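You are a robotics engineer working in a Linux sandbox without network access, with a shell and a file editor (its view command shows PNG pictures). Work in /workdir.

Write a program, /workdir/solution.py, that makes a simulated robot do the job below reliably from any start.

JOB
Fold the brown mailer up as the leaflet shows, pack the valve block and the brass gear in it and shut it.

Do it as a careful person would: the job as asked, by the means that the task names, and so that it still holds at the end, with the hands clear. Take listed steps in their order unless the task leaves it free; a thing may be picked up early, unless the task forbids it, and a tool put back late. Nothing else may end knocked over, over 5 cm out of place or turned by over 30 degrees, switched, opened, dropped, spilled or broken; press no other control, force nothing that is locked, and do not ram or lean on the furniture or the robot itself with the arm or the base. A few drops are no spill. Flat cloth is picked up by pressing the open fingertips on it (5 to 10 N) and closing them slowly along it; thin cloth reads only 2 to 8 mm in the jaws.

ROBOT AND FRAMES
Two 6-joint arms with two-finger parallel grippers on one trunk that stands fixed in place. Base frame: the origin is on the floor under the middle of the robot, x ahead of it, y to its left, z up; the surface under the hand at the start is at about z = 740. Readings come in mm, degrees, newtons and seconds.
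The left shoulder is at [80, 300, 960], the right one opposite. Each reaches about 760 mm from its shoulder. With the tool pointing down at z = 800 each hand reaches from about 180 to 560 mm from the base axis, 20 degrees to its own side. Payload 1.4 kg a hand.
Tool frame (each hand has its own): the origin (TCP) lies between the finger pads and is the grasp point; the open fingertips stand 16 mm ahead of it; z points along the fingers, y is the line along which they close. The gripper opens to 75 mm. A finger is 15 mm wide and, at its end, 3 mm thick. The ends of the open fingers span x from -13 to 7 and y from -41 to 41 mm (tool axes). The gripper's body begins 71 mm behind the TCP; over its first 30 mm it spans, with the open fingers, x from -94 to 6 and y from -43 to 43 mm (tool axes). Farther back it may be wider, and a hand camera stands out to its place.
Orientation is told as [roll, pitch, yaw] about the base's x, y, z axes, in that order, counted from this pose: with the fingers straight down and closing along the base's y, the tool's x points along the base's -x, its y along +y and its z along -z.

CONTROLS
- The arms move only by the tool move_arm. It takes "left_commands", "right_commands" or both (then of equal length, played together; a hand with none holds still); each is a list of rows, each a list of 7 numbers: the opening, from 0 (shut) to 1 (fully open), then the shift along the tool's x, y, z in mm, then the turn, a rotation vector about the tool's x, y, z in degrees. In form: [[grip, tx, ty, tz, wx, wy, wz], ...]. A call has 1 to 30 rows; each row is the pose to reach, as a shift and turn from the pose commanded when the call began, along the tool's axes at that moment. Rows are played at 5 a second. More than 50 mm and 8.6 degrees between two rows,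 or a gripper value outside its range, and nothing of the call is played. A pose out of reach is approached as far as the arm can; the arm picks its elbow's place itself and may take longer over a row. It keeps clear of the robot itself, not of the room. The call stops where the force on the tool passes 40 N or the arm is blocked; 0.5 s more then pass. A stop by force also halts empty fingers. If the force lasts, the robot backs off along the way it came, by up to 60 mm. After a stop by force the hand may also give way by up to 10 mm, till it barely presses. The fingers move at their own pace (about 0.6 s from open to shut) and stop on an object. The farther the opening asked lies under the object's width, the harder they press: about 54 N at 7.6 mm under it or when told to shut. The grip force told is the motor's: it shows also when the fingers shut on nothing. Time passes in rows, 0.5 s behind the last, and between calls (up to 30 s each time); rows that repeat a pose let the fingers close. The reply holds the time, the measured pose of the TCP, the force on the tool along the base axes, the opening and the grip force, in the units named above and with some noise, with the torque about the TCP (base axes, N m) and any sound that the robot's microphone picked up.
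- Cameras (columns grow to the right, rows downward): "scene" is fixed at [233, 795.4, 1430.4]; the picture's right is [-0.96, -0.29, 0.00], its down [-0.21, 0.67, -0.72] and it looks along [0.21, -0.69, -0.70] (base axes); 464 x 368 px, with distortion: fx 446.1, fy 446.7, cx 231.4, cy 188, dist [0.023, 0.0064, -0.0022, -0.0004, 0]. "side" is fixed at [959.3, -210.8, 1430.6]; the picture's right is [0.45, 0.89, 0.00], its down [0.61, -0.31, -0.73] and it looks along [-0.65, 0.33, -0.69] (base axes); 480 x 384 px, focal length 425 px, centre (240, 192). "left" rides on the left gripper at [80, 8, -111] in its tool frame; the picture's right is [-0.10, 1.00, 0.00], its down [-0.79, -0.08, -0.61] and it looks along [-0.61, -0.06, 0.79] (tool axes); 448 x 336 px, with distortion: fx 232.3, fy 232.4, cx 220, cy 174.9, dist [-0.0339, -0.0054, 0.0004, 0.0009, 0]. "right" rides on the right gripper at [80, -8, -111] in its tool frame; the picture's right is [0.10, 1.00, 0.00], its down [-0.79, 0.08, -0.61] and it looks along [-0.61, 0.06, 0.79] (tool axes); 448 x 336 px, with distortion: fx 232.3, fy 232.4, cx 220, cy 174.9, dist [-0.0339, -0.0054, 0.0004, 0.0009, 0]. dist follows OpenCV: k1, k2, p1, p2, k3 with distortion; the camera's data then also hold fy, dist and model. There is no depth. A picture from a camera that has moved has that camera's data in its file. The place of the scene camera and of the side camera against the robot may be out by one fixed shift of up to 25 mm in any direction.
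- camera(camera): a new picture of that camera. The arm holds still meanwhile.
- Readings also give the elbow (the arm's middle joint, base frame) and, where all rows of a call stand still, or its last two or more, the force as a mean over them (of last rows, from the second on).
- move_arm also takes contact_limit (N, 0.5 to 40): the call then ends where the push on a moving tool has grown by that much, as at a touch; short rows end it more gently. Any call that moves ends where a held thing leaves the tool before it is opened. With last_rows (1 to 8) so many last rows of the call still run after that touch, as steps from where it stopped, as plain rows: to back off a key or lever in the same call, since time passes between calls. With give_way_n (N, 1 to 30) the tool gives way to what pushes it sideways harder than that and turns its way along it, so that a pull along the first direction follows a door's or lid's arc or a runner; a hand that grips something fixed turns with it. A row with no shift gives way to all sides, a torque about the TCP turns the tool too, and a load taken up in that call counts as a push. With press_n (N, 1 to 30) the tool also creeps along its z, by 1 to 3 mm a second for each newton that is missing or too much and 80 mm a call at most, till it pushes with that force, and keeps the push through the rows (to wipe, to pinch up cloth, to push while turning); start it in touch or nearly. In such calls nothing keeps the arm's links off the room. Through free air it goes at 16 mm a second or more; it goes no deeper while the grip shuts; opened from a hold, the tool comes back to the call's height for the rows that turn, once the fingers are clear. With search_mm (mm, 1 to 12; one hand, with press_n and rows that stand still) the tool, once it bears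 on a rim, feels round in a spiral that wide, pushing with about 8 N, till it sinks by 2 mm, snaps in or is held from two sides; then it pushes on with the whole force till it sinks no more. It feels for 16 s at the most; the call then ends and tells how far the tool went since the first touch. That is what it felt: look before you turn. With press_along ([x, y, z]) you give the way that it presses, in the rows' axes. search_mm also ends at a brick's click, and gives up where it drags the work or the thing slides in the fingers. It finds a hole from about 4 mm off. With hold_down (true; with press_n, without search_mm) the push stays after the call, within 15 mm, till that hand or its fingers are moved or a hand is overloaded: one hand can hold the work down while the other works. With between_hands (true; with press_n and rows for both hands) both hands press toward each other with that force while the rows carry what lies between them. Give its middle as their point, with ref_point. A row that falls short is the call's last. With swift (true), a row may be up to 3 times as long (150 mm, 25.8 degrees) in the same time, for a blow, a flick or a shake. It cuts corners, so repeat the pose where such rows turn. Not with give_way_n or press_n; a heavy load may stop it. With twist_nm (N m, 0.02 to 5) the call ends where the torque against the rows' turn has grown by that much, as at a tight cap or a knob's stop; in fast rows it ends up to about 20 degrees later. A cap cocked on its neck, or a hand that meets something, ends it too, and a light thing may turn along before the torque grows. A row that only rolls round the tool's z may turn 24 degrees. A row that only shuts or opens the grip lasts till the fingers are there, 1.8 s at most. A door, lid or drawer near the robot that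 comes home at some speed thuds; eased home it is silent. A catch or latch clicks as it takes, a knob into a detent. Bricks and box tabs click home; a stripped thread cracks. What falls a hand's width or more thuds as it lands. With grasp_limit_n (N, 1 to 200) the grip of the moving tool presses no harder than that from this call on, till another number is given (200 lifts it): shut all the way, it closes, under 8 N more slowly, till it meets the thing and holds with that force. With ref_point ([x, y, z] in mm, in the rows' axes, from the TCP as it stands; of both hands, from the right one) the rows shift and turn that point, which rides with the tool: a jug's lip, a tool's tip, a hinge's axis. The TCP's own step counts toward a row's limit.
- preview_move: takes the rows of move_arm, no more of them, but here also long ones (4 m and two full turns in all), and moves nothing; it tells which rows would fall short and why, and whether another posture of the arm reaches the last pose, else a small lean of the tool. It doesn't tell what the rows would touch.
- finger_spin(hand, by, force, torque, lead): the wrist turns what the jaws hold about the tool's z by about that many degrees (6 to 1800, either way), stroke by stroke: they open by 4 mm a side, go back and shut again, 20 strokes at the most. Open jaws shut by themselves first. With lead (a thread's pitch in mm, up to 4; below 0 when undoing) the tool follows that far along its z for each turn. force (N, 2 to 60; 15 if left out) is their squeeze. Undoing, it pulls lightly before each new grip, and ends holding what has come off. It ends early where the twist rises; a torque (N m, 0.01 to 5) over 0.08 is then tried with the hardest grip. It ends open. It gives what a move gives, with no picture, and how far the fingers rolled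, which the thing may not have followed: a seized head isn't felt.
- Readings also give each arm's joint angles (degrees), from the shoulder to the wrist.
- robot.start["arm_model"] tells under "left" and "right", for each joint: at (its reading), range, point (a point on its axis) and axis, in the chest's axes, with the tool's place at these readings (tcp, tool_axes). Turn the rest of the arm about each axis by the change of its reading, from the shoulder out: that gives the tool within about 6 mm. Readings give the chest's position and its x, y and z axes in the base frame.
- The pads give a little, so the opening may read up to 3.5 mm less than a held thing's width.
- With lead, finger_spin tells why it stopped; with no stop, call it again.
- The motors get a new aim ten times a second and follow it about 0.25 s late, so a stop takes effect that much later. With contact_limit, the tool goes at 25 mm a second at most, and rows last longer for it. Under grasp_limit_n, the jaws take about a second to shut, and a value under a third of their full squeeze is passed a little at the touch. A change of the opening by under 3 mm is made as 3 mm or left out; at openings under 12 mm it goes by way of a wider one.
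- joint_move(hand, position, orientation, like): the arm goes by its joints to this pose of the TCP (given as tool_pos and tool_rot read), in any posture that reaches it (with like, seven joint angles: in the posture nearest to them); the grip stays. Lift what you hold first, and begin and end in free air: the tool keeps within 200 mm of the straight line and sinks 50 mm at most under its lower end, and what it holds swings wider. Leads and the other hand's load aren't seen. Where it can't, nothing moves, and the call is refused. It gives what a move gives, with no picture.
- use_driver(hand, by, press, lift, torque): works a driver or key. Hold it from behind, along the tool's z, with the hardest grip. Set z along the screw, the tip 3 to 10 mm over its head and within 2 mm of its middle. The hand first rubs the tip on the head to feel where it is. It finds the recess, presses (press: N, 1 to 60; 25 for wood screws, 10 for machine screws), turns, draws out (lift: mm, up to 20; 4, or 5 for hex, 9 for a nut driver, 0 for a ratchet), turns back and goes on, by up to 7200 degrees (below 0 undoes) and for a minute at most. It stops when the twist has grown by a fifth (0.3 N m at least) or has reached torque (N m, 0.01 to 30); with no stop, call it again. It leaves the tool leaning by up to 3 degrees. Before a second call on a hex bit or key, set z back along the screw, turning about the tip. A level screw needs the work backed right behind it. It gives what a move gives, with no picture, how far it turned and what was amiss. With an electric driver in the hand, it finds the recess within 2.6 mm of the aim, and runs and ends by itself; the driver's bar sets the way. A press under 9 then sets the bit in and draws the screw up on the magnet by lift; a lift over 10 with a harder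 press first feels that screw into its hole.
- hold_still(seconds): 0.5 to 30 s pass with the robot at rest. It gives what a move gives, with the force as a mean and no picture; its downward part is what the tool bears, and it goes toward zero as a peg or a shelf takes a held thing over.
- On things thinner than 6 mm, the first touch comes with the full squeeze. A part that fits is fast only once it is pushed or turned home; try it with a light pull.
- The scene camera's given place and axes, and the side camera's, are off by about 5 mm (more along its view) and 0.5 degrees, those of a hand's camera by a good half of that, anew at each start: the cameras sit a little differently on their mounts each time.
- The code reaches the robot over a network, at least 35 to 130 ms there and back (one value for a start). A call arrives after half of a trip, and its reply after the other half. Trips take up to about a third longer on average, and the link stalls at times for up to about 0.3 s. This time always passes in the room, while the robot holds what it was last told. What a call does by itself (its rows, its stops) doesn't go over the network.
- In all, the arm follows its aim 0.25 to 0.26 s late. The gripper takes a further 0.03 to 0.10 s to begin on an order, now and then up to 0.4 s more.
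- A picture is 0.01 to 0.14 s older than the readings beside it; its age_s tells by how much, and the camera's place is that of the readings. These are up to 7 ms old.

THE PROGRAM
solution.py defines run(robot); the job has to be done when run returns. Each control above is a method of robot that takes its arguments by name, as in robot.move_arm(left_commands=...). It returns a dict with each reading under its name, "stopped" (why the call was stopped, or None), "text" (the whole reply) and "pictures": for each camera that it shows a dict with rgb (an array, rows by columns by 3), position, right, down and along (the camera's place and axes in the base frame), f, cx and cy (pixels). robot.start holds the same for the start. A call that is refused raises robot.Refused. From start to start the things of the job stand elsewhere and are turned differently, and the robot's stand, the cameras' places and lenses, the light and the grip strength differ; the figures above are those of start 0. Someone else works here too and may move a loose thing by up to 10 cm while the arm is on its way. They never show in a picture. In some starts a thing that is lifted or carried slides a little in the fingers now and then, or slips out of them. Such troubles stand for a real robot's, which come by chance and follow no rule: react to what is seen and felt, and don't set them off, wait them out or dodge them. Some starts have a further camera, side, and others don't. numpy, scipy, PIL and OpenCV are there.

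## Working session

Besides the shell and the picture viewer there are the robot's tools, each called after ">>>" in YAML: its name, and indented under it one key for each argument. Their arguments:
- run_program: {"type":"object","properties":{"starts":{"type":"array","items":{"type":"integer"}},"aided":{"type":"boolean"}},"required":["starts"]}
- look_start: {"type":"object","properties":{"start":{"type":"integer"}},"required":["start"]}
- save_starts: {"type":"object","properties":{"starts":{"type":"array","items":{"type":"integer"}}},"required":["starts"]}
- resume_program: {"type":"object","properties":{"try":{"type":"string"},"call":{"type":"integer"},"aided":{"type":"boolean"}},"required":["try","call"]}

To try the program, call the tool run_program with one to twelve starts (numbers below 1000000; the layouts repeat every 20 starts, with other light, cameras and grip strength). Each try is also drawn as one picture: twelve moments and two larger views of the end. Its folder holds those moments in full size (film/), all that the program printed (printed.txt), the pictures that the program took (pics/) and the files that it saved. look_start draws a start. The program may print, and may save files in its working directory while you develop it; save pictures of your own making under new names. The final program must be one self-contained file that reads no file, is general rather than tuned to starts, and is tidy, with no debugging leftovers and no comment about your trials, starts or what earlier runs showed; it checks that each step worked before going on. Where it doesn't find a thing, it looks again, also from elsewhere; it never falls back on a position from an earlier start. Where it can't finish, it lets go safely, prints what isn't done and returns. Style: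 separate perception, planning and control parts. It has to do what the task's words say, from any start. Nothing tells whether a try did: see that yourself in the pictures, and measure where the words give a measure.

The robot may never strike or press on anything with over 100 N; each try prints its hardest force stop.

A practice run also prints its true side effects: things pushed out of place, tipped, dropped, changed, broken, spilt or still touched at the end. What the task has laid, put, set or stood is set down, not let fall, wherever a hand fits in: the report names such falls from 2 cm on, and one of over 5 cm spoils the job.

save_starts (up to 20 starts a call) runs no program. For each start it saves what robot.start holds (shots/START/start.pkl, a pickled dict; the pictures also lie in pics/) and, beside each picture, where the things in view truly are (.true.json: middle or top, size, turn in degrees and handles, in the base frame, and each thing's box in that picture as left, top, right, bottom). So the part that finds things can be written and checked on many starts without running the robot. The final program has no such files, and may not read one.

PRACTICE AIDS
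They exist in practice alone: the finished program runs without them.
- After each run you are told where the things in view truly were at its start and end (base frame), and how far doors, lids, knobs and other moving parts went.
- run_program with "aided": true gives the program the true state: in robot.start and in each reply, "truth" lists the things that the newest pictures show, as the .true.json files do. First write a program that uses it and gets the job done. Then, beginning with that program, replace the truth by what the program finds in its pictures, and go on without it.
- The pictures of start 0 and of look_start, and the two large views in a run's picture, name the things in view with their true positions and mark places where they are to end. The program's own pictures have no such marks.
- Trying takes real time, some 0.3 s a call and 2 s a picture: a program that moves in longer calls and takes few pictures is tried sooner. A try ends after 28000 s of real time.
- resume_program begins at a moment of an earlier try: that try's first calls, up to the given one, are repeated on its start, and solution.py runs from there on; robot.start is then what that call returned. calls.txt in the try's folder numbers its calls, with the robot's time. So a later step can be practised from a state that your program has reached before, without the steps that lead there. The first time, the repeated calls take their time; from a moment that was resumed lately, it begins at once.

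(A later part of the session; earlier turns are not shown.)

View /workdir/dev/t.png

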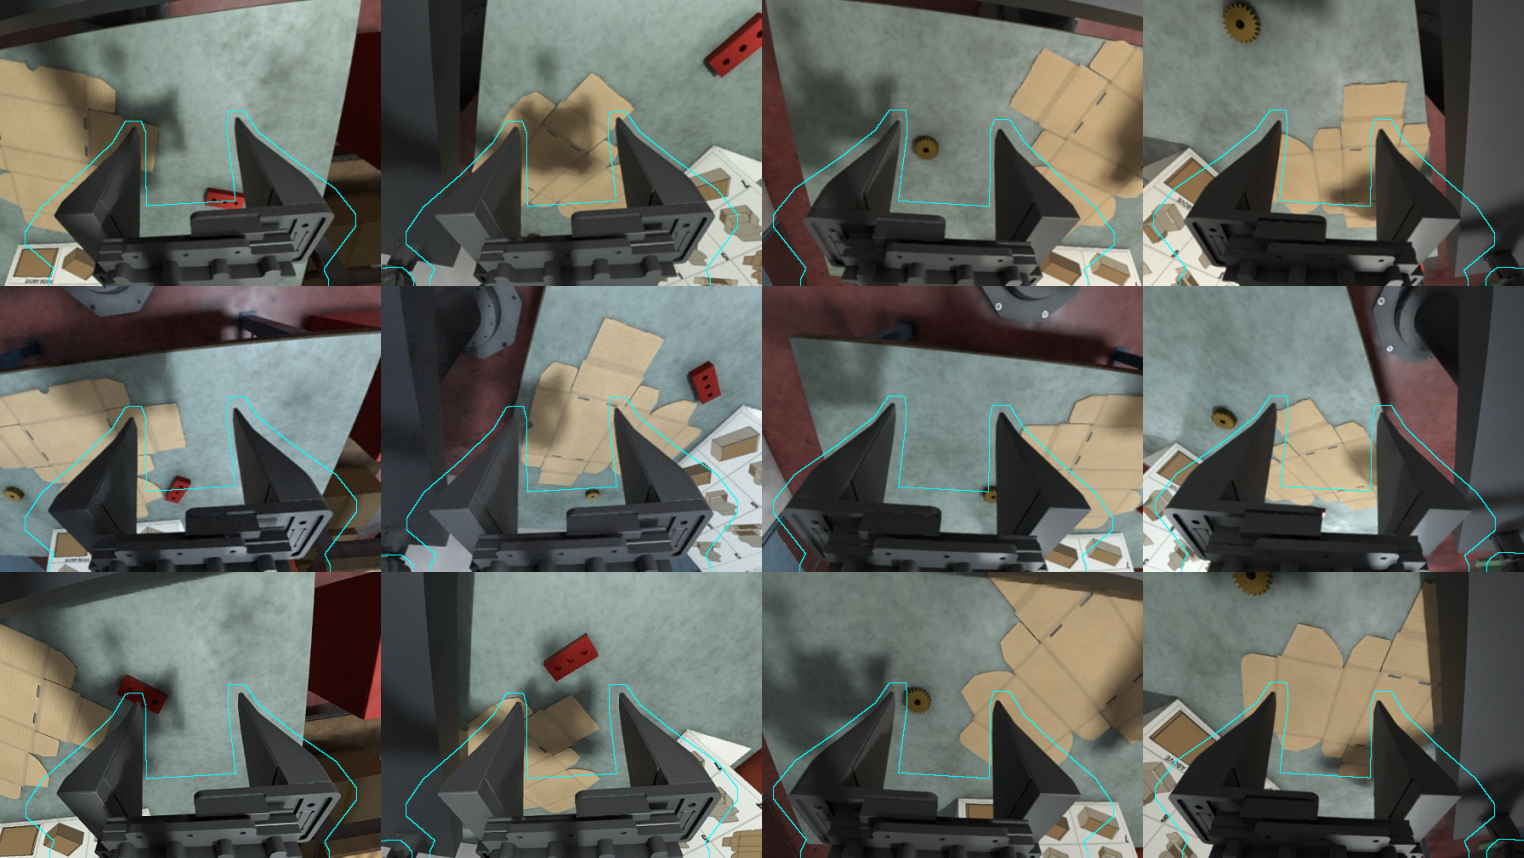

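```bash
cd /workdir && wc -l src/*.py dev/*.py
```

```text
   110 src/a_geometry.py
   169 src/b_models.py
   153 src/c_perception.py
   320 src/d_planning.py
   151 src/e_control.py
   261 src/f_job.py
    42 dev/an1.py
    18 dev/an2.py
    24 dev/an3.py
     8 dev/an4.py
   107 dev/base.py
    11 dev/c1.py
     5 dev/c2.py
     6 dev/c3.py
     5 dev/c4.py
    18 dev/c5.py
     7 dev/c6.py
    45 dev/chk.py
    14 dev/d1.py
    17 dev/d2.py
    90 dev/dbg.py
    43 dev/design.py
    31 dev/dry.py
    11 dev/e1.py
    13 dev/e2.py
    16 dev/e3.py
    25 dev/e4.py
    20 dev/e5.py
    10 dev/e6.py
    31 dev/e7.py
    71 dev/fit0.py
    19 dev/geo.py
     9 dev/load.py
    14 dev/mont.py
     8 dev/q1.py
    13 dev/q2.py
     7 dev/q3.py
    65 dev/seq.py
    10 dev/sum.py
    22 dev/v2d.py
    45 dev/x1.py
    11 dev/x10.py
    14 dev/x11.py
    30 dev/x12.py
     9 dev/x13.py
    61 dev/x14.py
    70 dev/x15.py
     4 dev/x16.py
     3 dev/x17.py
     6 dev/x18.py
    35 dev/x2.py
    22 dev/x3.py
    16 dev/x4.py
    21 dev/x5.py
    31 dev/x6.py
    20 dev/x7.py
    14 dev/x8.py
    15 dev/x9.py
  2446 total
```

```bash
cd /workdir && cat src/a_geometry.py src/b_models.py
```

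```text
"""Fold a roll-end mailer, pack a valve block and a brass gear in it and shut it."""
import re
from typing import NamedTuple

import cv2
import numpy as np
from scipy.optimize import least_squares
from scipy.spatial.transform import Rotation

# ======================================================================
# Geometry: poses are 4 x 4 matrices; lengths are in mm, angles in degrees
# ======================================================================

HANDS = ("left", "right")
SIDE = {"left": 1, "right": -1}
OTHER = {"left": "right", "right": "left"}
X, Y, Z = np.eye(3)
POINTING_DOWN = np.diag([-1.0, 1.0, -1.0])


def cos(a):
    return np.cos(np.radians(a))


def sin(a):
    return np.sin(np.radians(a))


def unit(v):
    v = np.asarray(v, float)
    return v / np.maximum(np.linalg.norm(v, axis=-1, keepdims=True), 1e-9)


def turn(axis, angle):
    """Rotation matrix about a unit axis."""
    x, y, z = axis
    k = np.array([[0, -z, y], [z, 0, -x], [-y, x, 0]])
    return np.eye(3) + sin(angle) * k + (1 - cos(angle)) * k @ k


def from_rotvec(v):
    angle = np.linalg.norm(v)
    return turn(np.asarray(v) / angle, angle) if angle > 1e-9 else np.eye(3)


def to_rotvec(rot):
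    return Rotation.from_matrix(rot).as_rotvec(degrees=True)


def from_rpy(roll, pitch, yaw):
    return turn(Z, yaw) @ turn(Y, pitch) @ turn(X, roll) @ POINTING_DOWN


def to_rpy(rot):
    return Rotation.from_matrix(rot @ POINTING_DOWN).as_euler("xyz", degrees=True)


def pose(position=(0, 0, 0), rot=None):
    m = np.eye(4)
    m[:3, 3] = position
    if rot is not None:
        m[:3, :3] = rot
    return m


def pose_about(point, rot):
    """The motion that turns by rot about a point."""
    return pose(point - rot @ point, rot)


def small_motion(x):
    """A pose from a shift and a rotation vector."""
    return pose(x[:3], from_rotvec(x[3:]))


def motion_vector(m):
    return np.r_[m[:3, 3], to_rotvec(m[:3, :3])]


def on_table(x, y, yaw, height):
    return pose((x, y, height), turn(Z, yaw))


def between(a, b, share):
    """The pose that lies a share of the way from a to b."""
    spin = to_rotvec(a[:3, :3].T @ b[:3, :3])
    return pose(a[:3, 3] + share * (b[:3, 3] - a[:3, 3]), a[:3, :3] @ from_rotvec(share * spin))


def inverse(m):
    return pose(-m[:3, :3].T @ m[:3, 3], m[:3, :3].T)


def apply(m, points):
    return np.asarray(points, float) @ m[:3, :3].T + m[:3, 3]


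def nearest_rotation(m):
    u, _, vt = np.linalg.svd(m)
    return u @ vt


def yaw_of(m):
    return np.degrees(np.arctan2(m[1, 0], m[0, 0]))


def wrap(angle, period=360.0):
    return (angle + period / 2) % period - period / 2


# ======================================================================
# Models of the mailer and of the robot
# ======================================================================
# The mailer's frame lies in the middle of its floor panel, on the table:
# u (x) points to the lid, v (y) to the left, z up.

TABLE = 740.0
CARD = 3.0
HALF_DEPTH, HALF_WIDTH = 56.5, 98.2
WALL = 62.7
EAR_HINGE, EAR = 95.0, 52.0
LID, HALF_LID, TUCK = 109.8, 86.7, 58.0
WALL_TOP, INNER_WALL = 6.7, 60.0
SIDE_REACH = HALF_WIDTH + WALL + 0.5 + WALL_TOP + INNER_WALL


def _mirrored(half):
    return half + [(u, -v) for u, v in reversed(half)]


def _blank():
    """name -> (parent, point on the crease, crease axis, outline in the flat blank)"""
    d, top = HALF_DEPTH, HALF_DEPTH + WALL
    notch = [(-top, 10), (-top + 7, 7), (-top + 10, 0.1)]
    panels = {
        "floor": (None, None, None, _mirrored([(-d, HALF_WIDTH), (d, HALF_WIDTH)])),
        "front": ("floor", (-d, 0), Y, _mirrored(notch[::-1] + [(-top, 95), (-d, 95)])),
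        "back": ("floor", (d, 0), -Y, _mirrored([(d, 95), (top, 95)])),
        "lid": ("back", (top, 0), -Y, _mirrored([(top, HALF_LID), (229, HALF_LID)])),
        "tuck": ("lid", (229, 0), -Y, _mirrored([(229, 82), (269, 82), (277, 79), (283, 73), (286, 64)])),
    }
    ear = [(59.5, 95), (59.5, 147), (102, 147), (116.5, 123), (117.5, 95)]
    wing = [(121, HALF_LID), (124, 100), (135, 116), (149, 129), (169, 141), (204, 141), (222, HALF_LID)]
    outer = [(-57.5, HALF_WIDTH), (-57.5, 161.4), (57.5, 161.4), (57.5, HALF_WIDTH)]
    rim = [(-54.5, 161.4), (-54.5, 168.1), (54.5, 168.1), (54.5, 161.4)]
    edge = [(52, 228), (40.5, 228), (38, 231), (22, 231), (19.5, 228)]
    inner = [(-54.5, 168.1), (54.5, 168.1)] + edge + [(-u, v) for u, v in reversed(edge)]
    for hand, s in SIDE.items():
        for name, parent, hinge, outline in (
                ("front ear", "front", EAR_HINGE, [(-u, v) for u, v in ear]),
                ("back ear", "back", EAR_HINGE, ear),
                ("wing", "lid", HALF_LID, wing),
                ("outer", "floor", HALF_WIDTH, outer),
                ("rim", f"{hand} outer", 161.4, rim),
                ("inner", f"{hand} rim", 168.1, inner)):
            panels[f"{hand} {name}"] = (parent, (0, s * hinge), s * X, [(u, s * v) for u, v in outline])
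    return panels


PANELS = _blank()
CREASES = [name for name in PANELS if name != "floor"]
OUTLINES = {name: np.array([(u, v, CARD / 2) for u, v in p[3]]) for name, p in PANELS.items()}


class Mailer:
    """Where the mailer lies and how far each crease is folded."""

    def __init__(self, frame, angles=None):
        self.frame = frame
        self.angles = dict.fromkeys(CREASES, 0.0)
        self.angles.update(angles or {})

    def folded(self, angles):
        return Mailer(self.frame, {**self.angles, **angles})

    def panel_poses(self):
        """name -> motion that takes the flat blank's points of that panel to the base frame"""
        poses = {"floor": self.frame}
        for name in CREASES:
            parent, point, axis, _ = PANELS[name]
            poses[name] = poses[parent] @ pose_about(np.array([*point, CARD / 2]), turn(axis, self.angles[name]))
        return poses


class ArmModel:
    """Forward and inverse kinematics of one arm."""

    JOINTS = [0, 1, 3, 4, 5, 6]
    STIFFNESS = np.array([200, 190, 200, 14.5, 14.5, 6.5])  # N m / rad, motors and links together
    DRAG = np.array([0.6, 1.6, 1.3, 0.22, 0.22, 0.08])  # N m of friction
    FRICTION = np.array([0.05, 0.22, 0.16, 0.6, 0.65, 0.55])  # degrees by which a moving joint trails

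    def __init__(self, model, chest):
        self.at, self.range, points, axes = (np.array(model[k], float)[self.JOINTS]
                                             for k in ("at", "range", "point", "axis"))
        self.points, self.axes = points + chest, unit(axes)
        self.tool = pose(np.add(model["tcp"], chest), nearest_rotation(np.array(model["tool_axes"]).T))

    def chain(self, joints):
        """The tool's pose and each joint's point and axis."""
        m, points, axes = np.eye(4), [], []
        for point, axis, angle in zip(self.points, self.axes, joints - self.at):
            points.append(apply(m, point))
            axes.append(m[:3, :3] @ axis)
            m = m @ pose_about(point, turn(axis, angle))
        return m @ self.tool, np.array(points), np.array(axes)

    def deflection(self, joints, point, force):
        """By how much the joints must be told to go further, so that a point pushes with a force."""
        _, points, axes = self.chain(joints)
        return np.degrees(np.cross(axes, (point - points) / 1000) @ force / self.STIFFNESS)

    def links(self, joints):
        """Convex pieces that hold the arm's links and its camera."""
        tool, points, _ = self.chain(joints)
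        stick = [apply(tool, _cuboid((-20, 100), (-22, 22), (-140, -105)))]
        ball = 42 * np.vstack([np.eye(3), -np.eye(3), _cuboid(*[(-0.65, 0.65)] * 3)])
        return stick + [np.vstack([a + ball, b + ball]) for a, b in zip(points[1:], points[2:])]

    def solve(self, goal, joints=None):
        """Joint angles for a tool pose, and by how much they miss it."""
        joints = self.at.copy() if joints is None else np.array(joints, float)
        for _ in range(40):
            tool, points, axes = self.chain(joints)
            error = np.r_[goal[:3, 3] - tool[:3, 3], 200 * np.radians(to_rotvec(goal[:3, :3] @ tool[:3, :3].T))]
            if np.linalg.norm(error) < 0.05:
                break
            jac = np.vstack([np.cross(axes, tool[:3, 3] - points).T, 200 * axes.T])
            step = np.degrees(np.linalg.solve(jac.T @ jac + 25 * np.eye(6), jac.T @ error))
            joints = np.clip(joints + step * min(1.0, 25 / np.abs(step).max()), *self.range.T)
        return joints, np.linalg.norm(error)


class Calibration:
    """How an arm and its camera truly stand against what the motors read."""

    SPREAD = np.array([0.6, 0.5, 0.6, 0.8, 1.1, 1.0, 2.0, 2.0, 2.0, 0.3, 0.3, 0.3])
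    SAG = np.array([0, 0, 0.004, 0.005, 0.002, 0])
    WEIGHT_AT = np.array([-30.0, 0, -110])

    def __init__(self, model, errors=np.zeros(12)):
        """errors: six joint offsets, then the camera's shift and turn on its mount"""
        self.model, self.errors = model, errors

    def offsets(self, joints):
        """True joint angles less those read."""
        tool, points, axes = self.model.chain(joints)
        return self.errors[:6] + self.SAG * (np.cross(apply(tool, self.WEIGHT_AT) - points, -Z) * axes).sum(1)

    def correction(self, joints):
        """The motion from the tool's pose as read to its true pose."""
        return self.model.chain(joints + self.offsets(joints))[0] @ inverse(self.model.chain(joints)[0])

    def camera(self, joints, reported):
        return self.correction(joints) @ reported @ small_motion(self.errors[6:])


def _cuboid(x, y, z):
    return np.array([(a, b, c) for a in x for b in y for c in z], float)


# Sections through a finger: z in the tool's frame, x of its sloping back, thickness.
FINGER = [(16, -5, 3), (-10, -26, 6), (-37, -50, 17), (-58, -90, 28), (-71, -90, 29)]
TIP = np.array([0.5, 0.0, 16.0])
PALM = np.array([6.0, 0.0, -58.7])
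OPENING = 75.0
CAMERA_AT, CAMERA_ALONG = np.array([80.0, 0, -111]), np.array([-0.61, 0, 0.79])


def hand_parts(width):
    """Convex pieces of a hand in its tool frame."""
    parts = []
    for s in (1, -1):
        sections = [_cuboid((back, 6), (s * width / 2, s * (width / 2 + thick)), (z,)) for z, back, thick in FINGER]
        parts += [np.vstack(pair) for pair in zip(sections, sections[1:])]
    return parts + [_cuboid((-90, 6), (-30, 30), (-71, -61)), _cuboid((-94, 6), (-45, 45), (-101, -71)),
                    _cuboid((-73, -13), (-30, 30), (-200, -101))]
```

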